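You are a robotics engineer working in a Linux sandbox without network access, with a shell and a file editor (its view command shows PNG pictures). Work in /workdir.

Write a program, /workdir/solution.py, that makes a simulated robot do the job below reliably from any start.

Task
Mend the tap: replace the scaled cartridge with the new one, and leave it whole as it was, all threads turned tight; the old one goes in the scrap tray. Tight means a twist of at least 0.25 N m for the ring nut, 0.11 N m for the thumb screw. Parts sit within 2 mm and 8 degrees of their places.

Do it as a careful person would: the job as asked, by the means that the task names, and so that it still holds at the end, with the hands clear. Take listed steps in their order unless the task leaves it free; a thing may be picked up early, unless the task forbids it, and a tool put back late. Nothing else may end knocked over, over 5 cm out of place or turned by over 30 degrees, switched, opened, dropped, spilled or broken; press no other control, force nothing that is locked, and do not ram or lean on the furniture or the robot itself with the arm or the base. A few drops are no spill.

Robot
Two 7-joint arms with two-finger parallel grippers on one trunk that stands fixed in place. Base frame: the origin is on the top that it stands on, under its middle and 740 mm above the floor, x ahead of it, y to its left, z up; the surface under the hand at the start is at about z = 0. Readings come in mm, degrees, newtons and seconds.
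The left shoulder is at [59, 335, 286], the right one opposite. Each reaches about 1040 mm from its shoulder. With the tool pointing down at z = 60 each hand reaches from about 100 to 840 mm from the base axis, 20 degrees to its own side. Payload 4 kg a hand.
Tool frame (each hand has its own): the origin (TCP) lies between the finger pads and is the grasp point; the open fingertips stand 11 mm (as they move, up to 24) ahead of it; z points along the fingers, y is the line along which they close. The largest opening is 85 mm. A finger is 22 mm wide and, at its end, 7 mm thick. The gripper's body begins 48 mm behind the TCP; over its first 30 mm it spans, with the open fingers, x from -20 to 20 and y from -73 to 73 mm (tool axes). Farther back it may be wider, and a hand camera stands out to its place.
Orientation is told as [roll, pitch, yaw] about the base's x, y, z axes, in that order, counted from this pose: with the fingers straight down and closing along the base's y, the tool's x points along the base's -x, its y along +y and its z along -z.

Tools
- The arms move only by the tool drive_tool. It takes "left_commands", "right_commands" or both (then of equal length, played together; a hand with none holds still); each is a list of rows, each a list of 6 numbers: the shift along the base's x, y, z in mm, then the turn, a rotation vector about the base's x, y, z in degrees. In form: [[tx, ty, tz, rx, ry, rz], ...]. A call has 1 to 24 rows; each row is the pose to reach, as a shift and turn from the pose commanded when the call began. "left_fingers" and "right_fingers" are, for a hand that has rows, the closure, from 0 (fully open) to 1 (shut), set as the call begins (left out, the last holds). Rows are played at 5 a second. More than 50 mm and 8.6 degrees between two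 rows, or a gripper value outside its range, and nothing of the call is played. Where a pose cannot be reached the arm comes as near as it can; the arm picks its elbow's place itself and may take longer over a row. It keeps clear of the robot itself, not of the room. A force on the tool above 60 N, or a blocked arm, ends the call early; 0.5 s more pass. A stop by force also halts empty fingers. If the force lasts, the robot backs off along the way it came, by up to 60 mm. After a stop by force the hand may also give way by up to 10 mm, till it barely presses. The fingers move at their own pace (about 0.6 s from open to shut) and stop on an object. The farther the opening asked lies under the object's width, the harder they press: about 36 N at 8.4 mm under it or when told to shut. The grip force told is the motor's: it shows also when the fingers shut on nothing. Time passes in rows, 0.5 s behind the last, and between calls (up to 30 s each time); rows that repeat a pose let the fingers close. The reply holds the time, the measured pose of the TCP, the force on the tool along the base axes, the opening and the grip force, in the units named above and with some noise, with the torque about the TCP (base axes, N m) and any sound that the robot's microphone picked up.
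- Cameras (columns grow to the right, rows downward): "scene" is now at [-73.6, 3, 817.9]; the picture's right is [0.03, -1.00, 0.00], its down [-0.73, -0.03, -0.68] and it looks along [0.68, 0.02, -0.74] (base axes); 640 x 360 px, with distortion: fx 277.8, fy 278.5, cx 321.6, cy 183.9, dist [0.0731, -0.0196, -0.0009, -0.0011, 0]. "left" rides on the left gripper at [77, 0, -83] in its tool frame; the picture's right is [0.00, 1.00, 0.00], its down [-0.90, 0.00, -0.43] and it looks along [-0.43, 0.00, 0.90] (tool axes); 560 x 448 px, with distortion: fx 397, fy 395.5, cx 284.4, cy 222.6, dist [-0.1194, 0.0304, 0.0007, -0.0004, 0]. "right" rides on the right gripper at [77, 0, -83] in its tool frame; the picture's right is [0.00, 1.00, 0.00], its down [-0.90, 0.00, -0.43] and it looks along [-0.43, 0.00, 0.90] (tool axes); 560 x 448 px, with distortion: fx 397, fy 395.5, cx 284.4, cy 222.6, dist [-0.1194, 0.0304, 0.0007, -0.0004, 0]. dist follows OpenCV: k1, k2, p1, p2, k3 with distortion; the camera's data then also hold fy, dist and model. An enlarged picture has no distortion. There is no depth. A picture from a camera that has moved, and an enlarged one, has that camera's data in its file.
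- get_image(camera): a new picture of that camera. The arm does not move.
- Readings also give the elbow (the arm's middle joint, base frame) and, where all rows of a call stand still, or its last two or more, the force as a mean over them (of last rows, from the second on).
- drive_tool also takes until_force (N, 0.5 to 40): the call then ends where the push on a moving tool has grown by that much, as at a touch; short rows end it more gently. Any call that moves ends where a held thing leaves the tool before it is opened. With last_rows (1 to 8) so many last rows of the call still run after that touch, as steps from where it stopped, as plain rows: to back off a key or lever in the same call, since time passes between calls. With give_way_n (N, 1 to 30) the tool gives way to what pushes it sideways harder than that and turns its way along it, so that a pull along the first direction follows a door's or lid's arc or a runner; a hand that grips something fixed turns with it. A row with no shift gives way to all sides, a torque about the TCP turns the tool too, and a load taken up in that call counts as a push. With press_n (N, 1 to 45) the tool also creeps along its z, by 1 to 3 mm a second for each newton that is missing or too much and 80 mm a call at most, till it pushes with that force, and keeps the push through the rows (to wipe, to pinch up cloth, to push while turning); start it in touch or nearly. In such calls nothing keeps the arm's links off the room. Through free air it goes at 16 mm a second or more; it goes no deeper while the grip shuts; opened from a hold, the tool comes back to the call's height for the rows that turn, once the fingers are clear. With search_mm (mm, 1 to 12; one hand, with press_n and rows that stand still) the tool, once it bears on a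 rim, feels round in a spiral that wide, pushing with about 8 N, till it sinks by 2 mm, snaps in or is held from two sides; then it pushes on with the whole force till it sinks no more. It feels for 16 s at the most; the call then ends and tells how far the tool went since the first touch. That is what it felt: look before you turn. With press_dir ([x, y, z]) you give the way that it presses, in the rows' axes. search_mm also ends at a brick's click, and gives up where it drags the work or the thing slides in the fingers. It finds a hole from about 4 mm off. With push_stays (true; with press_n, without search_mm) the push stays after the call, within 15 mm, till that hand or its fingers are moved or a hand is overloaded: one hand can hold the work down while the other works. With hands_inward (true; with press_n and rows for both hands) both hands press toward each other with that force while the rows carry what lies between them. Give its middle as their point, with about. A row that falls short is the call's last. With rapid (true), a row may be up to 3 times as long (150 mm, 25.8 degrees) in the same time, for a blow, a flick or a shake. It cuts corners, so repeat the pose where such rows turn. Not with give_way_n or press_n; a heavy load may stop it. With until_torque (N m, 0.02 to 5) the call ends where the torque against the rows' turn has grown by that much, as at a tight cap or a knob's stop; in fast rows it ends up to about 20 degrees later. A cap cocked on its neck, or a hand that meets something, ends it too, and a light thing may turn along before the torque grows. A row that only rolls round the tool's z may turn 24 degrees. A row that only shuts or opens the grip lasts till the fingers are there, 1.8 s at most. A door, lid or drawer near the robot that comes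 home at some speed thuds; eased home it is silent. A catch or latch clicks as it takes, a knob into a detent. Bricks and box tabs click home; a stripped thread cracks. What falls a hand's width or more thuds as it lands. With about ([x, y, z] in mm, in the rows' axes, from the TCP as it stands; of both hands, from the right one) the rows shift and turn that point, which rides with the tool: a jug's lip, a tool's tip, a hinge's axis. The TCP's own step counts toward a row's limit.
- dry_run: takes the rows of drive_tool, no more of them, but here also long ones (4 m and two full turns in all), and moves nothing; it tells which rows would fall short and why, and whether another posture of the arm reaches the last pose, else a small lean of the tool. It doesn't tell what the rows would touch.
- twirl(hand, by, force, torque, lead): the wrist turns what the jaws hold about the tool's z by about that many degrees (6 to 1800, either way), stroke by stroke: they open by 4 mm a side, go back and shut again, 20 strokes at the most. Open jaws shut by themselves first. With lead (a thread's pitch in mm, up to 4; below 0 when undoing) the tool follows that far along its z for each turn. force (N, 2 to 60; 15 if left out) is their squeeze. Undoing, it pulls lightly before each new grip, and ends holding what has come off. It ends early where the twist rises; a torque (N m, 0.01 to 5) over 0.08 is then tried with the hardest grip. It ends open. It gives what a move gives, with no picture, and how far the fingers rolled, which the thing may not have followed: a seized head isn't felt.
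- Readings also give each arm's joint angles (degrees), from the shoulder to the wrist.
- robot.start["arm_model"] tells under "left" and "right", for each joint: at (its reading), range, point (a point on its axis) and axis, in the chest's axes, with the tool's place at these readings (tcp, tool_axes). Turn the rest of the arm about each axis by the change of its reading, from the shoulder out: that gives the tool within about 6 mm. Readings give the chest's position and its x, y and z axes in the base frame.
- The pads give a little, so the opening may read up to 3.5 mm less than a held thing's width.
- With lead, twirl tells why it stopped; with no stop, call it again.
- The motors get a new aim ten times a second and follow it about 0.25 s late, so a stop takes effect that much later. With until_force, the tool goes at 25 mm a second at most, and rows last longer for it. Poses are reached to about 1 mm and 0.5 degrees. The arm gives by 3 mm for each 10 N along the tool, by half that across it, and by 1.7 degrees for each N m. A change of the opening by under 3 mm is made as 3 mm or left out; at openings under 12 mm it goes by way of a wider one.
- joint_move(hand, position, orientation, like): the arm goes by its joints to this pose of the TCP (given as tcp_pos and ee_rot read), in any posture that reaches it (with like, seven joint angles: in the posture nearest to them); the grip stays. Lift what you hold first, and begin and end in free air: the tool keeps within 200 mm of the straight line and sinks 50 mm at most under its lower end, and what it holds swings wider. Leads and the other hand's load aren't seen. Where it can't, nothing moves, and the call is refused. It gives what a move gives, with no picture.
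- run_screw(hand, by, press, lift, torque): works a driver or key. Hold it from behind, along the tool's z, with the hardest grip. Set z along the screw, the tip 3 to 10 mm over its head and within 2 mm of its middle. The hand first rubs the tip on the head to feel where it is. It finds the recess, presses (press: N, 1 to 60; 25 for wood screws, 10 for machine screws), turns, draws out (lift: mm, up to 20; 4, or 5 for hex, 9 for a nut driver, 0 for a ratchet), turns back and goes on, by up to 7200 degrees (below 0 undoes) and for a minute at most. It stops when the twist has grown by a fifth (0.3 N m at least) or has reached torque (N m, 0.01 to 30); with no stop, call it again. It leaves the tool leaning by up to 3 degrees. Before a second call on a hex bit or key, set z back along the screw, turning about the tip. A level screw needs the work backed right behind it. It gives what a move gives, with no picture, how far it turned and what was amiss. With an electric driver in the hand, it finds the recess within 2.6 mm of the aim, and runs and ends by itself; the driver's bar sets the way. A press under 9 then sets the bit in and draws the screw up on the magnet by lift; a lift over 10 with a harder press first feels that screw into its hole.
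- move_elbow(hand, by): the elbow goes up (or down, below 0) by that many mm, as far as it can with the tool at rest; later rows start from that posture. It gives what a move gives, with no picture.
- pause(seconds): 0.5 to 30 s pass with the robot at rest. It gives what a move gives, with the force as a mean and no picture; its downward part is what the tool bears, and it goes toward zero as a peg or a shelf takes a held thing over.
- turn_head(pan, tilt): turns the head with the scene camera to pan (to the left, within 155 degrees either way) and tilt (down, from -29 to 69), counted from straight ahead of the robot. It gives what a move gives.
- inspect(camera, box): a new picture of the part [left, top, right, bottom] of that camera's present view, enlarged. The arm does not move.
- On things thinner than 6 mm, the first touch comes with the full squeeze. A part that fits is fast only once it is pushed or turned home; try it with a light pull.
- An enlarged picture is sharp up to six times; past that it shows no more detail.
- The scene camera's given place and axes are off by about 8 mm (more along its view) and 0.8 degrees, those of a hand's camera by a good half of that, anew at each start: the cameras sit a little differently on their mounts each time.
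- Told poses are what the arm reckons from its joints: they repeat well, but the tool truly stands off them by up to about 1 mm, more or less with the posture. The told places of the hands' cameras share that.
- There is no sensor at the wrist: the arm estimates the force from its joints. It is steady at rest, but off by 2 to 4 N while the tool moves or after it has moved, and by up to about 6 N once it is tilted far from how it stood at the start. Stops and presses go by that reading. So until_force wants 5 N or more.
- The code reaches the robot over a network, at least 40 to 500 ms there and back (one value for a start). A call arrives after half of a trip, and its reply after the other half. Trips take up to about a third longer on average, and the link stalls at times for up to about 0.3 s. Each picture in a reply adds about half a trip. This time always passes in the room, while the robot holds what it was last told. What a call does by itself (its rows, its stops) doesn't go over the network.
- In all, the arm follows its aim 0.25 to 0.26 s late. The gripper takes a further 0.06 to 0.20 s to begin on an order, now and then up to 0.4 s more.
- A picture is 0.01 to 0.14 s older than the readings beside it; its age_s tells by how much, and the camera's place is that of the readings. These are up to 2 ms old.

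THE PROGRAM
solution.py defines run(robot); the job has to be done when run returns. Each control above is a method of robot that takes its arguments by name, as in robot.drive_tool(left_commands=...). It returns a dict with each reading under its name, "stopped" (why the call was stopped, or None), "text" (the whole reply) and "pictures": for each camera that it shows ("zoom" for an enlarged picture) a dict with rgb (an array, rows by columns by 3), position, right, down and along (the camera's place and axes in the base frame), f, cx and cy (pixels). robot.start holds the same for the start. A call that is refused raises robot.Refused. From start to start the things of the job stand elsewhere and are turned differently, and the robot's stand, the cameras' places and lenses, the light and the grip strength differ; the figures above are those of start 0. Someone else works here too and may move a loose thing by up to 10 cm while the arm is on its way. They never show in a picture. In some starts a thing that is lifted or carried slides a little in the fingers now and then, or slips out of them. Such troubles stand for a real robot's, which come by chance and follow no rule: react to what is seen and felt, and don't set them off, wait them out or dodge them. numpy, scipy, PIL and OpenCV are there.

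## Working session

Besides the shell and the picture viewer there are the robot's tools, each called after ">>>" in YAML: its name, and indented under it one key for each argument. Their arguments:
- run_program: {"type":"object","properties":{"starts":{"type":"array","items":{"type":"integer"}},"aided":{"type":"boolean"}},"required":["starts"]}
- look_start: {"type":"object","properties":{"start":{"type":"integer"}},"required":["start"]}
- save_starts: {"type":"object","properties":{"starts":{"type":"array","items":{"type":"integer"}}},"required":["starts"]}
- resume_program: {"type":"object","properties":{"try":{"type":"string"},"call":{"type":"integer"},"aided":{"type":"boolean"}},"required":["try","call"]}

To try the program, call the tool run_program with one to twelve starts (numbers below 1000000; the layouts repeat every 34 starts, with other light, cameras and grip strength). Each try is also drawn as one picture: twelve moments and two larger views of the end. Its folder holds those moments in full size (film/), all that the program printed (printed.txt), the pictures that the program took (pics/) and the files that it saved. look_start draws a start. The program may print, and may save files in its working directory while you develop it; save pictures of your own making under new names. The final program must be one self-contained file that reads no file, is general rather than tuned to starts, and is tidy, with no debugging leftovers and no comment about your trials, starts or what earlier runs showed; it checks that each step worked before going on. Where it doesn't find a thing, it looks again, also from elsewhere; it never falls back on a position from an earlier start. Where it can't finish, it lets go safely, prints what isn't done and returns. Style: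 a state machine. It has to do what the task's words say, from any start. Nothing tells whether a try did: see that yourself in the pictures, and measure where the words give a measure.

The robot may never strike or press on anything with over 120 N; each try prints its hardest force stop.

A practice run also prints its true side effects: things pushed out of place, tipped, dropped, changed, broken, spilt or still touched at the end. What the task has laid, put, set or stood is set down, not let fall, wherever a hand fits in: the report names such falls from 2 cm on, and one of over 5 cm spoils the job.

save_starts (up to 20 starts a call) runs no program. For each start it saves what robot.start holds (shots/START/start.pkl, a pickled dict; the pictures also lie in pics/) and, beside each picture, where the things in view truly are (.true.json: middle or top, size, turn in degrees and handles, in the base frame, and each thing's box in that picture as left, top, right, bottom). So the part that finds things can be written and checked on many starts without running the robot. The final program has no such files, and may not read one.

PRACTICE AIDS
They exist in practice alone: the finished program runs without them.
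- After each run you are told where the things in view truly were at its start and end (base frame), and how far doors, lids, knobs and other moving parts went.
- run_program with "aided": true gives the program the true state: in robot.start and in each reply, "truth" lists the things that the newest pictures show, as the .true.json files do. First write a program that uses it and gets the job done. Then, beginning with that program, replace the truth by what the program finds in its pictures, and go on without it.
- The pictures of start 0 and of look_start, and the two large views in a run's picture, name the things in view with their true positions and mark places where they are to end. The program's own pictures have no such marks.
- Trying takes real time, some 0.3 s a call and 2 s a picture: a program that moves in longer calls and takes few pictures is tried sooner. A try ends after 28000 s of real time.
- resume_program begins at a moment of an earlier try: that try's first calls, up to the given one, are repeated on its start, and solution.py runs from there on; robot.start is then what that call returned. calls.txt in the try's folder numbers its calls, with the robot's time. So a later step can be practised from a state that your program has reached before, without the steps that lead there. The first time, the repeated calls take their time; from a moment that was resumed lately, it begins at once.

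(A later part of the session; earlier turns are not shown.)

```bash
cd /workdir && ls && wc -l src/*.py && cat build.sh && cat src/a_geometry.py src/b_vision.py
```

```text
aided.py
base.py
build.sh
c1.py
c10.py
c11.py
c12.py
c13.py
c14.py
c2.py
c3.py
c4.py
c5.py
c6.py
c7.py
c8.py
c9.py
cal1.py
cal2.py
core.py
dbg.py
dev
ds.py
e1.py
e10.py
e11.py
e12.py
e2.py
e3.py
e4.py
e5.py
e6.py
e7.py
e8.py
e9.py
ed.py
exp.py
g1.py
g2.py
lg.sh
lib0.py
mkres.py
mont.py
my
o.png
parts.py
pics
pt1.py
rect.py
res.py
runs
sc1.py
shots
solution.py
src
src_023
src_025
start0
t0.py
t1.py
t2.py
t3.py
t4.py
t5.py
t6.py
t7.py
t8.py
t9.py
tab.py
tr.py
u1.py
u2.py
u3.py
u4.py
u5.py
u6.py
util.py
vis.py
  111 src/a_geometry.py
  276 src/b_vision.py
  222 src/c_things.py
  219 src/d_arm.py
  134 src/e_bench.py
  277 src/f_hand.py
  349 src/g_job.py
 1588 total
#!/bin/bash
# build.sh [extra files...] : concatenates src into solution.py
cd /workdir
python3 - "$@" <<'PY'
import sys,glob
parts=[open(f).read().rstrip('\n') for f in sorted(glob.glob('src/[a-z]_*.py'))]
open('core.py','w').write('\n\n\n'.join(parts)+'\n')
extra=[open(f).read().rstrip('\n') for f in sys.argv[1:] if f!='-n']
if '-n' not in sys.argv: open('solution.py','w').write('\n\n\n'.join(parts+extra)+'\n')
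PY
"""Mend the mixer tap: take it apart, scrap the scaled cartridge, fit the new one and put it together.

One arm does the work. The scene camera finds the tap, the hand's camera is calibrated on it, and
every part is measured by fitting a model of its edges to the pictures. Units: mm, degrees, newtons.
"""
from collections import Counter
from dataclasses import dataclass

import cv2
import numpy as np
from scipy.optimize import least_squares
from scipy.spatial.transform import Rotation

UP = np.array([0., 0., 1.])
DOWN = np.diag([-1., 1., -1.])


class Stuck(Exception):
    """The job cannot go on."""


class Dropped(Exception):
    """The part has left the fingers."""


# ---------------------------------------------------------------- geometry

def turn(axes, angles):
    return Rotation.from_euler(axes, angles, degrees=True).as_matrix()


def wrap(angle, period=360.):
    return (angle + period / 2) % period - period / 2


def heading(vector):
    return np.degrees(np.arctan2(vector[1], vector[0]))


def unit(angle):
    return np.array([np.cos(np.radians(angle)), np.sin(np.radians(angle)), 0.])


def at(point, z):
    return np.array([point[0], point[1], z], float)


def apart(a, b):
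    """Level distance between points."""
    return np.linalg.norm((np.asarray(a) - b)[..., :2], axis=-1)


def level_grid(centre, half, step):
    span = np.arange(-half, half + step / 2, step)
    return centre + np.stack(np.meshgrid(span, span, [0.], indexing='ij'), -1)[:, :, 0]


class Pose:
    """A frame; calling it takes points from the frame into its parent."""

    def __init__(self, origin, axes=np.eye(3)):
        self.origin, self.axes = np.array(origin, float), axes

    def __call__(self, points):
        return np.asarray(points, float) @ self.axes.T + self.origin

    def __matmul__(self, other):
        return Pose(self(other.origin), self.axes @ other.axes)

    def local(self, points):
        return (points - self.origin) @ self.axes

    def inverse(self):
        return Pose(self.local(np.zeros(3)), self.axes.T)

    def shifted(self, shift):
        return Pose(self.origin + shift, self.axes)

    def spun(self, angle):
        return Pose(self.origin, self.axes @ turn('z', angle))

    def nudged(self, step, frame=np.eye(3), about=np.zeros(3)):
        """Shifted by step[:3] and turned by step[3:] in the frame's axes, about a point of its own."""
        spin = Rotation.from_rotvec(frame @ step[3:], degrees=True).as_matrix()
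        pivot = self(about)
        return Pose(pivot + spin @ (self.origin - pivot) + frame @ step[:3], spin @ self.axes)

    @property
    def z(self):
        return self.origin[2]

    @property
    def yaw(self):
        return heading(self.axes[:, 0])

    @property
    def tilt(self):
        return np.degrees(np.arccos(np.clip(self.axes[2, 2], -1, 1)))


def tool(position, yaw, lean=0.):
    """A tool pose with a level closing line; a lean above 0 lifts the camera's side."""
    return Pose(position, turn('yz', [lean, yaw]) @ DOWN)


def attitude(pose):
    """The yaw and lean of a tool pose."""
    yaw = heading(pose.axes[:, 1]) - 90
    return yaw, np.degrees(np.arctan2(-pose.axes[:, 2] @ unit(yaw), -pose.axes[2, 2]))


# ---------------------------------------------------------------- pictures

BENCH_CHROMA = (-.17, .15)


def sample(image, pixels):
    count = pixels.size // 2
    rows = np.resize(pixels.astype(np.float32), (count // 512 + 1, 512, 2))
    return cv2.remap(image, rows, None, cv2.INTER_LINEAR).reshape(-1, 3)[:count].reshape(*pixels.shape[:-1], 3)


def chroma(rgb):
    """Log ratios of red to green and of green to blue."""
    level = np.log(rgb.astype(np.float32) + 8)
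    return level[..., 0] - level[..., 1], level[..., 1] - level[..., 2]


def is_bench(rgb):
    red, yellow = chroma(rgb)
    return (red < -.075) & (red > -.4) & (yellow > .03) & (yellow < .32)


def is_wood(rgb):
    red, yellow = chroma(rgb)
    return (red > .1) & (red < .5) & (yellow > .27) & (yellow < .8)


def is_blue(rgb):
    red, yellow = chroma(rgb)
    return (red < -.12) & (yellow < -.1)


def is_red(rgb):
    red, yellow = chroma(rgb)
    return (red > .5) & (yellow < .35)


def is_gold(rgb):
    red, yellow = chroma(rgb)
    return (red > -.1) & (yellow > .45)


def is_brown(rgb):
    red, yellow = chroma(rgb)
    return (red > -.06) & (red < .4) & (yellow > .1)


def is_chrome(rgb):
    """Chrome is grey, or green where it mirrors the bench."""
    red, yellow = chroma(rgb)
    return (np.abs(red + .05) < .27) & (np.abs(yellow - .07) < .25)


def densest(mask, grid, width):
    """The grid's point with the most of the mask in a square of that width round it, and the share there."""
    size = int(width / apart(grid[0, 0], grid[0, 1])) | 1
    share = cv2.blur(cv2.blur(mask.astype(np.float32), (size, size)), (size // 3 | 1, size // 3 | 1))
    return grid[np.unravel_index(share.argmax(), share.shape)], share.max()


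class View:
    """A picture with its camera; mount corrects the camera's place in the hand's axes, gains its colour cast."""

    def __init__(self, picture, hand=Pose(np.zeros(3)), mount=np.zeros(6), gains=np.ones(3)):
        self.picture, self.hand, self.gains = picture, hand, gains
        self.rgb = np.ascontiguousarray(picture['rgb'])
        self.size = np.array(self.rgb.shape[1::-1])
        self.focal = np.array([picture['f'], picture.get('fy', picture['f'])])
        self.middle = np.array([picture['cx'], picture['cy']])
        self.dist = np.array(picture.get('dist', np.zeros(5)), float)
        self.slopes = {}
        self.remount(mount)

    def remount(self, mount):
        told = np.array([self.picture[name] for name in ('right', 'down', 'along')], float)
        self.position = np.array(self.picture['position']) + self.hand.axes @ mount[:3]
        self.axes = told @ Rotation.from_rotvec(self.hand.axes @ mount[3:], degrees=True).as_matrix().T

    def project(self, points):
        local = (points - self.position) @ self.axes.T
        depth = np.maximum(local[..., 2], 1.)
        x, y = local[..., 0] / depth, local[..., 1] / depth
        k1, k2, p1, p2, _ = self.dist
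        r = np.minimum(x * x + y * y, 2.5)
        bend = 1 + k1 * r + k2 * r * r
        bent = [x * bend + 2 * p1 * x * y + p2 * (r + 2 * x * x), y * bend + p1 * (r + 2 * y * y) + 2 * p2 * x * y]
        return np.stack(bent, -1) * self.focal + self.middle

    def inside(self, pixels):
        return np.all((pixels > 3) & (pixels < self.size - 4), -1)

    def scale(self, point):
        """Pixels for each mm at a point."""
        return self.focal[0] / max(30., (point - self.position) @ self.axes[2])

    def colours(self, points):
        """The colours at the points; black outside the picture."""
        return sample(self.rgb, self.project(points)) * self.gains

    def balance(self, points):
        """Set the gains by points that lie mostly on the bare bench."""
        pixels = self.project(points)
        red, yellow = np.median(chroma(sample(self.rgb, pixels)[self.inside(pixels)]), 1)
        self.gains = np.exp(np.clip([BENCH_CHROMA[0] - red, 0, yellow - BENCH_CHROMA[1]], -.2, .2))

    def box(self, centre, half):
        """The part of the picture that shows so many mm round a point."""
        reach = np.minimum(half * self.scale(centre) * self.size / self.size[1], self.size / 2)
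        middle = np.clip(self.project(centre), reach, self.size - reach)
        return [int(round(v)) for v in (*(middle - reach), *(middle + reach))]

    def contrast(self, pixels, normals, blur):
        """The change of colour at the pixels, along the normals and across them."""
        blur = max(.75, round(blur * 4) / 4)
        if blur not in self.slopes:
            smooth = cv2.GaussianBlur(np.sqrt(self.rgb.astype(np.float32) * 255), (0, 0), blur)
            self.slopes[blur] = [cv2.Sobel(smooth, -1, *way, scale=blur / 3.2) for way in ((1, 0), (0, 1))]
        gx, gy = (sample(slope, pixels) for slope in self.slopes[blur])
        nx, ny = normals[..., :1], normals[..., 1:]
        return np.linalg.norm(gx * nx + gy * ny, axis=-1), np.linalg.norm(gy * nx - gx * ny, axis=-1)

    def hidden(self, points, screens):
        """Which points lie behind one of the screens (functions that tell if points are in a solid)."""
        way = self.position - points
        way = way / np.linalg.norm(way, axis=-1, keepdims=True)
        rays = points[..., None, :] + way[..., None, :] * np.geomspace(1, 260, 56)[:, None]
        return np.any([screen(rays).any(-1) for screen in screens], 0) | ~self.inside(self.project(points))


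# ---------------------------------------------------------------- edge models

def circle(radius, z, x=0., y=0., gap=2.):
    """Edge points with their tangents."""
    angle = np.linspace(0, 2 * np.pi, max(12, int(2 * np.pi * radius / gap)), endpoint=False)
    cos, sin, zero = np.cos(angle), np.sin(angle), np.zeros_like(angle)
    return np.stack([x + radius * cos, y + radius * sin, z + zero, -sin, cos, zero], 1)


def line(a, b, gap=2.5):
    a, way = np.array(a, float), np.subtract(b, a)
    count = max(2, int(round(np.linalg.norm(way) / gap)))
    points = a + way * (np.arange(count)[:, None] + .5) / count
    return np.hstack([points, np.tile(way / np.linalg.norm(way), (count, 1))])


def rectangle(x, y, z, gap, corner=0.):
    return np.vstack([line((corner - x, side * y, z), (x - corner, side * y, z), gap) for side in (-1, 1)] +
                     [line((side * x, corner - y, z), (side * x, y - corner, z), gap) for side in (-1, 1)])


def bar(x0, z0, x1, z1, y, gap=3.):
    """The top of a bar that reaches out along x."""
    return np.vstack([line((x0, side * y, z0), (x1, side * y, z1), gap) for side in (-1, 1)] +
                     [line((x1, -y, z1), (x1, y, z1), gap)])


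class Shape:
    """Edges of a thing, with the cones (z0, z1, r0, r1) and boxes (x0, x1, y0, y1, z0, z1) that fill it.

    flanks are cylinders (z0, z1, r) whose outline counts as an edge too.
    """

    def __init__(self, edges, cones=(), boxes=(), flanks=()):
        self.edges, self.cones, self.boxes, self.flanks = np.vstack(edges), cones, boxes, flanks
        self.bounds = np.stack([self.edges[:, :3].min(0), self.edges[:, :3].max(0)], 1).ravel()

    def fills(self, points):
        radius, z = np.hypot(points[..., 0], points[..., 1]), points[..., 2]
        full = np.zeros(z.shape, bool)
        for z0, z1, r0, r1 in self.cones:
            full |= (z > z0 + .3) & (z < z1 - .3) & (radius < r0 + (r1 - r0) * (z - z0) / (z1 - z0) - .6)
        for box in self.boxes:
            full |= np.all((points > np.add(box[::2], .3)) & (points < np.subtract(box[1::2], .3)), -1)
        return full

    def screen(self, pose):
        return lambda points: self.fills(pose.local(points))

    def trace(self, view, pose, screens):
        """The edge points in sight, their pixels and the edges' normals there."""
        eye, edges = pose.local(view.position), [self.edges]
        for z0, z1, radius in self.flanks:
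            if apart(eye, 0) > 1.5 * radius:
                side = np.degrees(np.arccos(radius / apart(eye, 0)))
                rims = [radius * unit(heading(eye) + sign * side) for sign in (-1, 1)]
                edges += [line(at(rim, z0), at(rim, z1)) for rim in rims]
        edges = np.vstack(edges)
        edges = edges[~view.hidden(pose(edges[:, :3]), [self.screen(pose), *screens])]
        pixels = view.project(pose(edges[:, :3]))
        along = view.project(pose(edges[:, :3] + edges[:, 3:])) - pixels
        return edges[:, :3], pixels, along[:, ::-1] * [1, -1] / (np.linalg.norm(along, axis=1, keepdims=True) + 1e-9)


def search(view, shape, poses, half, step, screens=(), weight=None):
    """The pose, shifted level within half, that puts the shape's edges best on the picture's; and its merit.

    weight(pose, shifts) tells how likely each shift is on other grounds.
    """
    shifts = level_grid(np.zeros(3), half, step).reshape(-1, 1, 3)
    best, merit = poses[0], -1.
    for pose in poses:
        points, _, normals = shape.trace(view, pose, screens)
        if len(points) > len(shape.edges) / 5:
            blur = .4 * step * view.scale(pose.origin)
            along, across = view.contrast(view.project(pose(points) + shifts), normals, blur)
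            merits = np.mean((along - across) / (along + across + 10), 1) * (weight(pose, shifts) if weight else 1)
            if merits.max() > merit:
                best, merit = pose.shifted(shifts[merits.argmax(), 0]), merits.max()
    return best, merit


def pair_up(view, shape, pose, reach, screens=()):
    """For each edge point in sight: the picture's edge within reach of it, and how clear that is."""
    points, pixels, normals = shape.trace(view, pose, screens)
    if not len(points):
        return points, pixels, normals, np.zeros(0)
    scale = view.scale(pose(points.mean(0)))
    span = np.linspace(-1, 1, 25)
    offsets = span * max(2., reach * scale)
    along, across = view.contrast(pixels[:, None] + normals[:, None] * offsets[:, None], normals[:, None], .2 * scale)
    clear = np.clip(along - 1.5 * across, 0, None) ** 2
    clear = clear / (clear + 12 ** 2)
    clear[:, 1:-1] *= (along[:, 1:-1] >= along[:, :-2]) & (along[:, 1:-1] > along[:, 2:])
    rows = np.arange(len(points))
    peak = 1 + np.argmax((clear * (1 - span ** 2 / 2))[:, 1:-1], 1)
    before, top, after = (along[rows, peak + k] for k in (-1, 0, 1))
    between = np.clip((before - after) / (2 * (before - 2 * top + after) - 1e-6), -.5, .5)
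    shift = offsets[peak] + between * (offsets[1] - offsets[0])
    return points, pixels + normals * shift[:, None], normals, clear[rows, peak]


def misses(view, pose, pairs, soft):
    """Residuals of the paired edges; those far over soft (mm) count for little."""
    points, pixels, normals, clear = pairs
    if not len(points):
        return clear
    miss = np.sum((view.project(pose(points)) - pixels) * normals, 1) / view.scale(pose(points.mean(0)))
    return np.sign(miss) * np.sqrt(clear * np.log1p((miss / soft) ** 2))


def refine(view, shape, start, slack, screens=(), frame=np.eye(3), about=np.zeros(3), reaches=(2., 1., .6)):
    """The pose fitted to the picture, and the share of its edges that are seen.

    slack tells how far it is likely to lie off the start: three shifts and three turns in the frame's axes.
    """
    spread = np.diag(slack)[:, np.nonzero(slack)[0]]
    change, pose = np.zeros(spread.shape[1]), start
    for reach in reaches:
        pairs = pair_up(view, shape, pose, reach, screens)
        change = least_squares(
            lambda x: np.r_[misses(view, start.nudged(spread @ x, frame, about), pairs, reach / 3), x],
            change, max_nfev=12).x
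        pose = start.nudged(spread @ change, frame, about)
    clear = pair_up(view, shape, pose, .6, screens)[3]
    return pose, clear.sum() / max(len(clear), len(shape.edges) / 3)


def adjust(sights, pose, riders=()):
    """The hand camera's mount and a thing's level pose that agree with all sights: (view, paired edges).

    riders are sights of what is fixed to the hand.
    """
    def placed(x):
        return pose.nudged(np.array([x[6], x[7], 0, 0, 0, x[8]]))

    def residuals(x, soft):
        for view, _ in sights:
            view.remount(x[:6])
        return np.hstack([*(misses(view, placed(x), pairs, soft) for view, pairs in sights),
                          *(misses(view, view.hand, pairs, soft) for view, pairs in riders),
                          x[:6] / [2, 2, 2, .2, .2, .2]])

    change = np.zeros(9)
    for soft in (5., 1., .4):
        change = least_squares(residuals, change, args=(soft,), max_nfev=20).x
    return change[:6], placed(change)
```

```bash
cd /workdir && cat src/c_things.py
```

```text
# ---------------------------------------------------------------- the things

SCREW_TOP, HUB_TOP, BLOCK_TOP, TRAY_FLOOR, TRAY_RIM, TIPPED = 181., 168., 36., 4., 30., 13.2
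SEEN, SURE = .42, .6  # shares of a part's edges that a picture has to show

# The tap's frame lies on the bench under its axis, with x along the spout.
BODY = dict(cones=[(BLOCK_TOP, 146, 27, 27), (146, 165, 9, 9)], boxes=[(0, 114, -14, 14, 68, 95)])
MARKS = [rectangle(55, 85, BLOCK_TOP, 5, 8), circle(6.9, SCREW_TOP, gap=1.1),
         *[circle(3.3, 37.5, x, y, 1.5) for x in (-42, 42) for y in (-72, 72)],
         *[circle(2.7, BLOCK_TOP, 12, y, 1.2) for y in (-58, 58)]]
TAP_MARKS = Shape(MARKS, BODY['cones'] + [(146, 167, 20, 20), (167, SCREW_TOP, 10, 10)],
                  BODY['boxes'] + [(0, 87, -11, 11, 155, 176)])
TAP = Shape([*MARKS, bar(30, 85, 111.5, 93.6, 12.2), bar(22, 166, 84.4, 173.2, 8.4)], TAP_MARKS.cones,
            [(0, 112, -13, 13, 68, 84), (0, 85, -9, 9, 155, 165)])
OPEN_TAP = Shape(MARKS, BODY['cones'], BODY['boxes'] + [(-55, 55, -85, 85, 0, BLOCK_TOP)])
# The pads of the open fingers, in the tool's frame.
PADS = Shape([line((x0, side * y0, z0), (x1, side * y1, z1), 1.4) for side in (-1, 1) for x0, y0, z0, x1, y1, z1 in (
    (11, 44.43, 7, 11, 44.43, -25), (11, 49.59, 7, 11, 49.59, -25), (11, 44, 7.78, 11, 49.5, 7.78),
    (-11, 42.95, 6, -11, 42.95, -15), (5, 42.95, 11.28, -5, 42.95, 11.28))])
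TRAY = Shape([rectangle(65, 50, TRAY_RIM, 4, 14), rectangle(62, 47, TRAY_RIM, 4, 14)])
STEM = Shape([rectangle(4.9, 4.9, 70.9, 1, .5), circle(2.45, 70.9, gap=.9)])
CARTRIDGE = Shape([circle(15.05, 4.85), circle(14.45, 39.6), circle(10.6, 39.4), circle(9.4, 53.2), STEM.edges],
                  [(5, 39.5, 15, 15), (39.5, 53.2, 10.5, 10.5)], [(-5, 5, -5, 5, 52, 71)],
                  [(6, 38, 15), (41, 52, 10.55)])


@dataclass(frozen=True)
class Part:
    """A part of the tap; its frame lies at the middle of its foot."""
    name: str
    shape: Shape
    colour: object  # tells the part's pixels
    width: float  # where it is gripped
    grip_from: float  # the fingers bear from this height up
    height: float
    seat: float  # height of its foot on the tap
    entry: float  # how far over its seat it is clear of the tap
    loose: float  # how far over its seat it rests before it is pushed or screwed down
    feeler: float  # the opening with which the fingertips meet its top
    waist: tuple  # the point where it is gripped when it has fallen over
    girth: float  # its width there
    rests: tuple = (0, 90, 180)  # the turns about its y axis in which it can lie on the bench
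    period: float = 15.  # turn after which it fits again
    marked: bool = False  # whether pictures show how it is turned
    snug: bool = False  # whether it is a push fit

    @property
    def middle(self):
        return UP * self.height / 2

    @property
    def span(self):
        """How far round its middle a picture of it has to reach."""
        return np.clip(1.8 * np.abs(self.shape.bounds[:4]).max(), 45, 62)

    @property
    def skin(self):
        """Points that show the part's colour."""
        _, top, _, radius = self.shape.cones[0]
        return circle(radius - 2.5, top, gap=6)[:, :3]

    def pitch(self, pose):
        """Which of its rests the pose is."""
        return min(self.rests, key=lambda pitch: abs(pitch - pose.tilt))

    def lie(self, pitch):
        """Its pose on the ground in that rest, with its middle over the origin."""
        axes = turn('y', -pitch)
        return Pose(at(-axes @ self.middle, -(self.shape.edges[:, :3] @ axes[2]).min() if pitch else 0), axes)

    def grasp(self, yaw, lean):
        """The tool's pose on the upright part, in the part's frame."""
        hand, slant = tool(np.zeros(3), yaw, lean), np.radians(abs(lean))
        contact = self.grip_from + 6 * np.cos(slant) + 11 * np.sin(slant)
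        return hand.shifted(contact * UP - hand(pad_point(self.width)))

    def clasp(self, yaw, angle, pitches):
        """The tool's pose on its waist, coming from that angle off its axis; clear of the ground in these rests."""
        hand = tool(np.zeros(3), yaw, -angle if yaw else angle)
        hand = hand.shifted(self.waist - hand(pad_point(self.girth)))
        for lie in map(self.lie, pitches):
            corners = lie(hand([[x, 0, fingertip(self.girth)] for x in (-11, 11)]))
            hand = hand.shifted(lie.axes[2] * max(0, 1.5 - corners[:, 2].min()))
        return hand


SCREW = Part('thumb screw', Shape(
    [circle(9.9, 4.2, gap=1.2), circle(9.9, 16, gap=1.2), circle(6.9, 17, gap=1.2), circle(1.8, -7, gap=1.2)],
    [(4, 16.8, 10, 10), (-7, 4, 2.3, 2.3)], flanks=[(5, 15, 9.9), (-6, 3, 2)]),
    is_chrome, width=20, grip_from=5, height=17, seat=164, entry=16, loose=2.7, feeler=0,
    waist=(0, 0, 9), girth=20, rests=(90, 180))
HANDLE = Part('handle', Shape(
    [circle(19, 1.1), circle(18.95, 17.6), circle(18.05, 19), circle(2.9, 19, gap=1.2), rectangle(5.4, 5.4, 0, 1.4, .5),
     bar(22, 15, 84.8, 23, 9), bar(22, 8.6, 85.5, 16.6, 9)],
    [(.5, 18.8, 19, 19), (18, 31, 10, 10)], [(x, x + 8, -9, 9, 6.4 + x / 7.85, 12.4 + x / 7.85) for x in range(20, 80, 8)],
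    [(2, 16, 19)]),
    is_chrome, width=38, grip_from=3, height=32, seat=149, entry=21, loose=0, feeler=0,
    waist=(48, 0, 15), girth=18, rests=(0, 176), period=360, marked=True)
DOME = Part('dome cover', Shape(
    [circle(25.45, .5), circle(23.6, 0), circle(25.45, 23), circle(14, 30.2, gap=1.5), circle(11.2, 30.2, gap=1.5)],
    [(0, 23, 25.5, 25.5), (23, 30, 25.5, 14)], flanks=[(1, 22, 25.4)]),
    is_chrome, width=51, grip_from=4, height=30, seat=116, entry=52, loose=4, feeler=25,
    waist=(0, 0, 12), girth=51, snug=True)
NUT = Part('ring nut', Shape(
    [circle(22, -.2), circle(19.9, -.2), circle(21.7, 18.7), circle(11.9, 18.7, gap=1.2)],
    [(0, 18.7, 22, 22)], flanks=[(1, 17, 22)]),
    is_gold, width=44, grip_from=3.5, height=19, seat=119, entry=50, loose=4.4, feeler=28, waist=(0, 0, 9.5), girth=44)
OLD, NEW = (Part(name, CARTRIDGE, colour, width=21, grip_from=41, height=71, seat=93, entry=43, loose=27.5, feeler=0,
                 waist=(0, 0, 26), girth=30, rests=(0, 90), period=180, marked=True, snug=True)
            for name, colour in (('scaled cartridge', is_brown), ('new cartridge', is_blue)))


@dataclass(frozen=True)
class Thread:
    """Something that the fingers screw down."""
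    part: Part
    grip_height: float  # of the TCP
    turns: float
    pitch: float
    tight: float  # N m

    @property
    def name(self):
        return self.part.name


SCREW_THREAD = Thread(SCREW, grip_height=193.5, turns=4, pitch=.7, tight=.15)
NUT_THREAD = Thread(NUT, grip_height=143.5, turns=3, pitch=1.45, tight=.35)


def tumbled(pitch):
    """The rest that is a quarter turn nearer to upright."""
    return 90 if pitch > 90 else 0


def locate(view, part, poses, half, screens):
    """The likeliest of the poses, shifted level within half; and its merit."""
    def tinted(pose, shifts):
        return np.sqrt(part.colour(view.colours(pose(part.skin) + shifts)).mean(1))

    tile = min(half, 24)
    tiled = [pose.shifted(shift) for pose in poses for shift in level_grid(np.zeros(3), half - tile, 2 * tile).reshape(-1, 3)]
    tiled = [pose for pose in tiled if view.inside(view.project(pose(part.middle)))] or poses
    return search(view, part.shape, tiled, tile, max(1., tile / 12), screens, tinted)


def stance(view, part, pose, slopes, screens):
    """The pose, or one tipped by one of the slopes: a part may lean on something, a cartridge on its rim."""
    def lowest(pose):
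        return min(pose.z, pose(part.shape.edges[:, :3])[:, 2].min())

    tipped = [pose.nudged(np.r_[0, 0, 0, slope * unit(way)], about=part.middle) for slope in slopes for way in range(0, 360, 15)]
    tipped = [other.shifted(max(0, lowest(pose) - lowest(other)) * UP) for other in tipped]
    return search(view, part.shape, [pose, *tipped], 7, .7, screens)[0]


def swivel(view, part, pose, yaws, screens):
    """The pose, turned about the vertical by the best of the yaws."""
    turned = [pose.nudged(np.r_[np.zeros(5), yaw], about=part.middle) for yaw in yaws]
    return search(view, part.shape, turned, 2, .5, screens)[0]


def settle(view, part, pose, screens):
    """The pose fitted to the picture, and the share of its edges that are seen; 0 if the colour is wrong."""
    give = float(pose.tilt > 5)
    pose, share = refine(view, part.shape, pose, [2, 2, give / 2, give, give, 3 * max(give, part.marked)], screens,
                         about=part.middle)
    return pose, share * (part.colour(view.colours(pose(part.skin))).mean() > .2)


def recognise(view, part, spot, half, screens):
    """The part's pose within half of a spot on the ground, however it lies there; and the share of its edges seen."""
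    fits = []
    for pitch in part.rests:
        yaws = range(0, 360, 10) if pitch == 90 else range(0, 360, 60) if part is HANDLE else [0]
        pose, _ = locate(view, part, [Pose(spot, turn('z', yaw)) @ part.lie(pitch) for yaw in yaws], half, screens)
        if pitch == 90 or part is HANDLE:
            pose = swivel(view, part, pose, range(-8, 9, 2) if pitch == 90 else range(0, 360, 2), screens)
        elif part.shape is CARTRIDGE:
            pose = stance(view, part, pose, [TIPPED], screens)
            pose, _ = search(view, STEM, [pose.spun(yaw) for yaw in range(0, 90, 3)], 2, .5, screens)
        fits.append(settle(view, part, pose, screens))
    pose, share = max(fits, key=lambda fit: fit[1])
    if share < SURE:
        for other, _ in fits:
            tipped = [stance(view, part, other.nudged(np.r_[np.zeros(5), yaw], about=part.middle), (8, 16, 24), screens)
                      for yaw in ((-6, -3, 0, 3, 6) if part is HANDLE else (0,))]
            leaning, leaning_share = max((settle(view, part, one, screens) for one in tipped), key=lambda fit: fit[1])
            if leaning_share > share + .1:
                pose, share = leaning, leaning_share - .05
    if part is NEW and not part.pitch(pose) and pin_marks(view, pose, screens) < 0:
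        pose = pose.spun(90)
    return pose, share


def pin_marks(view, pose, screens):
    """How much paler the cartridge's shoulder is on its x axis, where the pins are marked, than on its y axis."""
    patch = level_grid(np.array([12.8, 0, 39.6]), .6, .6).reshape(-1, 3) * [1, 2, 1]
    pallor = []
    for yaw in (0, 90):
        points = np.vstack([pose.spun(yaw + back)(patch) for back in (0, 180)])
        seen = ~view.hidden(points, [CARTRIDGE.screen(pose), *screens])
        red, yellow = chroma(view.colours(points))
        pallor.append(np.mean((red + yellow)[seen]) if seen.sum() > 4 else np.nan)
    return pallor[0] - pallor[1]


def fit_held(view, part, expected, width, screens):
    """The pose of a part between the fingers, where it can slide and pivot; and the share of its edges seen."""
    frame, pivot = view.hand.axes, expected.local(view.hand(pad_point(width)))
    slack = [1.5, .3, 1.5, .3, 3, 2 * part.marked]

    def around(pose, shifts, tilts):
        return [pose.nudged(np.array([0, 0, z, 0, tilt, 0]), frame, pivot) for z in shifts for tilt in tilts]

    pose, share = refine(view, part.shape, expected, slack, screens, frame, pivot, (.8, .6))
    slid, _ = search(view, part.shape, around(expected, range(-9, 16, 3), range(-20, 21, 5)), 10, 1.25, screens)
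    if part is HANDLE:
        slid, _ = search(view, part.shape, [slid.spun(yaw) for yaw in range(-20, 21, 2)], 1.25, 1.25, screens)
    slid, _ = search(view, part.shape, around(slid, range(-3, 4), range(-6, 7, 2)), 2.4, .4, screens)
    slid, slid_share = refine(view, part.shape, slid, slack, screens, frame, pivot, (1., .8, .6))
    return (slid, slid_share) if slid_share > share + .04 else (pose, share)
```

```bash
cd /workdir && cat src/d_arm.py src/e_bench.py
```

```text
# ---------------------------------------------------------------- the arm

UPPER_ARM, FOREARM, WRIST = 420., 314., 310.
LET_SLIP = 'left the tool'
CAMERA = Pose([77, 0, -83], turn('zy', [90, -25.47]))


def fingertip(opening):
    """How far the fingertips stand ahead of the TCP."""
    return np.interp(opening, [0, 25, 40, 55, 70, 85], [23.9, 24, 22.8, 20.1, 16.3, 11])


def pad_point(width):
    """The point of the tool's axis at which the pads take a thing of that width."""
    return (fingertip(width) - 6) * UP


def hand_points(opening, width):
    """Points on the hand's outside, in the tool's frame, as it closes from an opening to a width."""
    inner, tip = opening / 2, fingertip(width)
    slices = [(tip, 11, inner, inner + 7), (tip - 18, 11, inner, inner + 9), (tip - 38, 14, inner, inner + 22),
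              (-34, 19, inner, min(73, inner + 40)), (-50, 20, 0, 72), (-78, 20, 0, 73)]
    points = [(x, side * y, z) for z, depth, near, far in slices
              for x in (-depth, 0, depth) for y in np.linspace(near, far, 3) for side in (-1, 1)]
    points += [at(46 * unit(angle), z) for z in (-85, -125, -170, -220, -270, -320) for angle in range(0, 360, 30)]
    points += [(x, y, z) for x in (55, 80, 105) for y in (-45, 0, 45) for z in (-68, -110)]
    return np.array(points, float)


class Arm:
    """One arm with its fingers and camera; keeps track of the pose that was last commanded."""

    def __init__(self, robot, side):
        self.robot, self.side, self.reply = robot, side, robot.start
        self.sign = 1 if side == 'left' else -1
        joints = robot.start['arm_model'][side]['point']
        self.shoulder = at(joints[0], joints[1][2]) + robot.start['chest position']
        self.aim, self.holding, self.snapped = self.pose, False, False
        self.mount, self.gains = np.zeros(6), np.ones(3)
        self.first_view = self.view(robot.start['pictures'][side])

    def read(self, name):
        return np.array(self.reply[f'{self.side}_{name}'], float)

    @property
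    def pose(self):
        return Pose(self.read('tcp_pos'), turn('xyz', self.read('ee_rot')) @ DOWN)

    @property
    def opening(self):
        return float(self.read('grip_width'))

    def grips(self, width):
        return abs(self.opening - width) < 3 and self.read('grasp_force') > 5

    def extension(self, pose):
        """The way from the shoulder to the wrist."""
        return pose(-WRIST * UP) - self.shoulder

    def easy_yaw(self, point):
        """The tool's yaw at a point that leaves the last joint in the middle of its range."""
        return heading(point - self.shoulder) - 180

    def twist(self, pose):
        return wrap(attitude(pose)[0] - heading(self.extension(pose)) + 180)

    def effort(self, pose):
        """Small for an easy pose; over 20 for one that is at the arm's limits or beyond."""
        way = self.extension(pose)
        length = np.linalg.norm(way)
        corner = np.arccos(np.clip((FOREARM ** 2 + length ** 2 - UPPER_ARM ** 2) / (2 * FOREARM * length), -1, 1))
        slope = np.arcsin(way[2] / length) - corner
        forearm = np.cos(slope) * unit(heading(way)) + np.sin(slope) * UP
        bend = np.degrees(np.arccos(np.clip(forearm @ pose.axes[:, 2], -1, 1)))
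        twist = abs(self.twist(pose))
        beyond = np.clip([length - 715, 265 - length, 200 - apart(way, 0), bend - 108, twist - 155], 0, None)
        return 4 * beyond.sum() + (twist / 80) ** 2 + abs(attitude(pose)[1]) / 10

    def drawn_in(self, pose):
        """The pose, shifted level toward the shoulder as far as the arm's length demands."""
        way = self.extension(pose)
        return pose.shifted(-unit(heading(way)) * max(0, apart(way, 0) - np.sqrt(718 ** 2 - way[2] ** 2)))

    def call(self, name, **arguments):
        self.reply = getattr(self.robot, name)(hand=self.side, **arguments)
        self.aim = self.pose
        return self.reply

    def drive(self, poses, opening=None, **options):
        """Play the poses as rows; tells why the call was stopped, if it was."""
        turns = [Rotation.from_matrix(pose.axes @ self.aim.axes.T).as_rotvec(degrees=True) for pose in poses]
        options[f'{self.side}_commands'] = [[*map(float, pose.origin - self.aim.origin), *map(float, spin)]
                                            for pose, spin in zip(poses, turns)]
        if opening is not None:
            options[f'{self.side}_fingers'] = float(np.clip(1 - opening / 85, 0, 1))
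        self.reply = self.robot.drive_tool(**options)
        stop = self.reply['stopped'] or ('out of reach' if 'out of reach' in self.reply['text'] else '')
        self.snapped |= 'snap' in self.reply['text'].partition('heard')[2]
        force = self.read('wrist_force')
        loaded = np.linalg.norm(force) > 6
        if stop or 'press_n' in options:
            self.aim = self.pose.shifted(-.3 * force[2] * UP * loaded)
        elif loaded:
            self.aim = poses[-1]
        else:
            # The commanded pose is never told, so unloaded readings keep the reckoning from drifting.
            lag = Rotation.from_matrix(self.pose.axes @ poses[-1].axes.T).as_rotvec(degrees=True)
            self.aim = poses[-1].nudged(.3 * np.r_[self.pose.origin - poses[-1].origin, lag])
        if LET_SLIP in stop and self.holding:
            raise Dropped
        return stop

    def move(self, goal, step=40., opening=None, **options):
        """Go straight to the goal, turning the way that keeps the last joint in range."""
        start = self.aim
        (yaw, lean), (last_yaw, last_lean) = attitude(start), attitude(goal)
        swing = wrap(last_yaw - yaw)
        if abs(swing) > 25:
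            joint = -self.sign * self.read('joint angles')[6]
            twist = joint + wrap(self.twist(start) - joint)
            swing = self.twist(goal) - twist + wrap(heading(self.extension(goal)) - heading(self.extension(start)))
        way = goal.origin - start.origin
        count = int(max(np.linalg.norm(way) / step, np.hypot(swing, last_lean - lean) / 7.5)) + 1
        poses = [tool(start.origin + way * share, yaw + swing * share, lean + (last_lean - lean) * share)
                 for share in np.minimum(np.arange(1, count + 2) / count, 1)]
        wide = abs(swing) > 100
        for rows in np.array_split(poses, -(-len(poses) // (11 if wide else 24))):
            stop = self.drive(rows, opening, **options)
            opening = None
            if stop:
                return self.move(goal, step, **options) if LET_SLIP in stop else stop
            if wide:
                self.raise_elbow()
        return ''

    def go(self, goal, step=40., opening=None):
        """A move through free air, to the goal or as near as the arm reaches."""
        goal = self.drawn_in(goal)
        stop = self.move(goal, step, opening)
        if stop == 'out of reach' and np.linalg.norm(self.pose.origin - goal.origin) > 4:
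            self.untangle()
            self.move(Pose(at(goal.origin, self.aim.z), goal.axes))
            stop = self.move(goal, step)
        if stop and np.linalg.norm(self.pose.origin - goal.origin) > 4:
            raise Stuck(f'the arm did not get through ({stop})')

    def raise_elbow(self):
        """Turning the tool swings the elbow aside; bring it back over the line from shoulder to wrist."""
        if abs(self.read('joint angles')[2]) > 100:
            self.untangle()
        aside = np.inf
        for _ in range(4):
            before, aside = aside, abs((self.read('elbow') - self.shoulder) @ unit(heading(self.extension(self.pose)) + 90))
            if aside < 50 or aside > before - 5:
                return
            try:
                self.call('move_elbow', by=200)
            except self.robot.Refused:
                return

    def untangle(self):
        """Rise, and go by the joints to the posture with the elbow up."""
        start = self.aim
        way = self.extension(start)
        self.move(Pose(at(start.origin, 340), start.axes))
        easy = at(self.shoulder + 430 * unit(heading(way)), 340)
        like = [-self.sign * heading(way), 20, 0, 100, 0, 60, 0]
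        self.call('joint_move', position=easy.tolist(), orientation=[0, 0, float(wrap(self.easy_yaw(easy)))],
                  like=[float(angle) for angle in like])
        self.move(Pose(at(start.origin, 340), start.axes))

    def grip(self, opening):
        self.drive([self.aim] * 4, opening)

    def roll(self, position, swing, opening, sink=0.):
        """Set the fingers, then turn the upright tool about its own axis."""
        yaw, count = attitude(self.aim)[0], int(abs(swing) / 23.5) + 1
        sunk = [tool(position - sink * UP, yaw + swing * row / count) for row in range(count + 1)]
        return self.drive([tool(position, yaw)] * 4 + sunk, opening)

    def lower(self, goal, over, step=2., force=6.):
        """Go down till something is touched, at most a little past the goal; tells how high over it that was."""
        height = np.inf
        for _ in range(4):
            stop = self.move(goal.shifted(-over * UP), step, until_force=force)
            height, before = self.pose.z - goal.z, height
            if not stop or height < 2 or before - height < 1.5:
                break
        return height

    def press(self, force, rows=6, **options):
        """Push straight down."""
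        return self.drive([self.aim] * rows, press_n=force, press_dir=[0, 0, -1], **options)

    def view(self, picture):
        """The picture with its camera, placed by the tool's reading."""
        axes = np.array([picture[name] for name in ('right', 'down', 'along')]).T @ CAMERA.axes.T
        hand = Pose(self.read('tcp_pos'), axes)
        return View(dict(picture, position=hand(CAMERA.origin)), hand, self.mount, self.gains)

    def look(self):
        return self.view(self.robot.get_image(camera=self.side)['pictures'][self.side])

    def zoom(self, centre, half):
        """An enlarged picture of so many mm round a point."""
        box = self.first_view.box(self.first_view.hand(self.pose.local(centre)), half)
        return self.view(self.robot.inspect(camera=self.side, box=box)['pictures']['zoom'])

    def screen(self):
        """Tells which points lie in the fingers."""
        pose, inner, tip = self.pose, self.opening / 2, fingertip(self.opening)

        def fills(points):
            x, y, z = np.moveaxis(pose.local(points), -1, 0)
            back = np.clip(tip - 25 - z, 0, None)
            return (z < tip + 1) & (np.abs(x) < 12.5 + back / 4) & (np.abs(y) > inner - .3) & (np.abs(y) < inner + 13 + 2 * back)
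        return fills


# ---------------------------------------------------------------- the bench

CELL, CLUTTER_TOP = 4., 28.
TRUNK = (-200, 130, -130, 130, 0, 700)
TAP_BOXES = [(-55, 55, -85, 85, 0, BLOCK_TOP), (-25, 25, -25, 25, 0, 160), (0, 114, -14, 14, 0, 95)]


def box_distance(points, box):
    beyond = np.maximum(np.subtract(box[::2], points), points - box[1::2])
    return np.linalg.norm(np.clip(beyond, 0, None), axis=-1) + np.minimum(beyond.max(-1), 0)


class Bench:
    """Where the things stand and how much room they leave."""

    def __init__(self, robot):
        self.robot = robot
        self.mount = np.zeros(6)
        self.tap = self.tray = self.leaflet = None
        self.parts = {}
        self.cells = level_grid(np.array([500., 0., 0.]), 760, CELL)
        self.bare = np.zeros(self.cells.shape[:2], bool)
        self.clearing = None

    def view(self, reply):
        view = View(reply['pictures']['scene'], mount=self.mount)
        view.balance(level_grid(np.array([380., 0., 0.]), 300, 10))
        return view

    def look(self):
        return self.view(self.robot.get_image(camera='scene'))

    def find_tap(self, view):
        """Note the tap's place, if the picture shows it."""
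        grid = level_grid(np.array([480., 0., BLOCK_TOP]), 480, CELL)
        middle, wood = densest(is_wood(view.colours(grid)), grid, 130)
        pose, merit = search(view, TAP, [Pose(at(middle, 0), turn('z', yaw)) for yaw in range(0, 360, 5)], 36, 3)
        if wood > .3 and merit > .17:
            self.tap = pose
        return self.tap is not None

    def correct(self, view, tap):
        """Take the tap's true pose, and turn the scene camera so that it sees the tap there."""
        seen, true = (pose(BLOCK_TOP * UP) - view.position for pose in (self.tap, tap))
        self.mount[3:] += np.degrees(np.cross(seen, true) / (seen @ true))
        self.tap = tap
        view.remount(self.mount)

    def find_tray(self, view, screens=()):
        """Note the tray's place, if the picture shows it."""
        grid = level_grid(at(self.tap.origin, TRAY_RIM), 500, CELL)
        middle, red = densest(is_red(view.colours(grid)), grid, 100)
        if red < .3:
            return False
        inner = level_grid(UP * TRAY_RIM, 1, .25).reshape(-1, 3) * [58, 43, 1]
        poses = [Pose(at(middle, self.tap.z), turn('z', yaw)) for yaw in range(0, 180, 5)]
        pose, merit = search(view, TRAY, poses, 42, 3, screens,
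                             lambda pose, shifts: is_red(view.colours(pose(inner) + shifts)).mean(1) ** 2)
        if merit > .1:
            self.tray = pose
        return merit > .1

    def in_tray(self, view, part):
        """Whether the picture shows the part's colour with the tray's all round it."""
        grid = level_grid(self.tray(20 * UP), 70, 2)
        middle, share = densest(part.colour(view.colours(grid)) & ~is_red(view.colours(grid)), grid, 24)
        return share > .5 and is_red(view.colours(middle + circle(32, 0)[:, :3])).mean() > .4

    def shown_bare(self, view):
        return cv2.medianBlur(is_bench(view.colours(self.cells)).astype(np.uint8), 3) > 0

    def remap(self, bare):
        self.bare = bare
        self.clearing = CELL * cv2.distanceTransform(bare.astype(np.uint8), cv2.DIST_L2, 5)

    def block(self, point, radius):
        self.remap(self.bare & (apart(self.cells, point) > radius))

    def still_bare(self, view, point, radius, screens):
        """Whether the picture shows nothing within the radius of the point; what it does show goes on the map."""
        taken = (apart(self.cells, point) < radius) & ~self.shown_bare(view)
        taken[taken] = ~view.hidden(self.cells[taken], screens)
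        taken = cv2.erode(taken.astype(np.uint8), np.ones((4, 4), np.uint8)) > 0
        self.remap(self.bare & ~taken)
        return not taken.any()

    def ground(self, points):
        """The points, set down on the bench or on the tap's block."""
        on_block = np.all(np.abs(self.tap.local(points)[..., :2]) < [55, 85], -1)
        return np.concatenate([points[..., :2], (self.tap.z + BLOCK_TOP * on_block)[..., None]], -1)

    def strays(self, view, part, screens):
        """The spots where the picture shows the part's colour on what was bare bench or block."""
        cells = self.ground(self.cells)
        colours, on_block = view.colours(cells), cells[..., 2] > self.tap.z
        odd = part.colour(colours) & np.where(on_block, ~is_wood(colours), (self.clearing > CELL) & ~is_bench(colours))
        near = [lambda points, pose=pose, box=box: box_distance(pose.local(points), box) < 2 for pose, box in self.solids(part)]
        odd[odd] = ~view.hidden(cells[odd] + 2 * UP, [*screens, *near])
        odd = cv2.morphologyEx(odd.astype(np.uint8), cv2.MORPH_OPEN, np.ones((2, 2), np.uint8))
        count, labels = cv2.connectedComponents(cv2.dilate(odd, np.ones((3, 3), np.uint8)))
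        blobs = [cells[(labels == label) & (odd > 0)] for label in range(1, count)]
        spots = [blob.mean(0) for blob in blobs if 6 <= len(blob) < 500]
        return [self.ground(spot + (view.position - spot) * 15 / view.position[2]) for spot in spots]

    def survey(self, view):
        """Add the bench that the picture shows bare to the map, and fit the leaflet's foot behind the tap."""
        self.remap(self.bare | self.shown_bare(view))
        strip = level_grid(np.zeros(3), 1, .05) * [20, 180, 0]

        def step(foot):
            return np.mean((self.free(foot(strip)) > 0) * np.where(strip[..., 0] > 0, 1, -1.5))

        feet = [self.tap @ Pose([-behind, 0, 0], turn('z', yaw)) for behind in range(132, 300, 4) for yaw in range(-20, 21, 2)]
        foot = max(feet, key=step)
        self.leaflet = Pose(foot.origin, foot.axes @ turn('y', -25))

    def free(self, points):
        """How far the bare bench reaches round the points."""
        index = np.clip(np.rint((points - self.cells[0, 0]) / CELL).astype(int), 0, len(self.cells) - 1)
        return self.clearing[index[..., 0], index[..., 1]]

    def screens(self, but=None):
        """What may hide a part."""
        return [OPEN_TAP.screen(self.tap)] + [part.shape.screen(pose) for part, pose in self.parts.items() if part is not but]

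    def solids(self, but):
        solids = [(self.tap, box) for box in TAP_BOXES] + [(self.leaflet, (-150, 0, -300, 300, 0, 300))]
        solids += [(Pose(np.zeros(3)), TRUNK)]
        return solids + [(pose, part.shape.bounds) for part, pose in self.parts.items() if part is not but]

    def room(self, points, but=None):
        """The distance from each point to the nearest thing."""
        clutter = np.hypot(self.free(points), np.clip(points[..., 2] - CLUTTER_TOP, 0, None))
        return np.min([clutter] + [box_distance(pose.local(points), box) for pose, box in self.solids(but)], 0)
```

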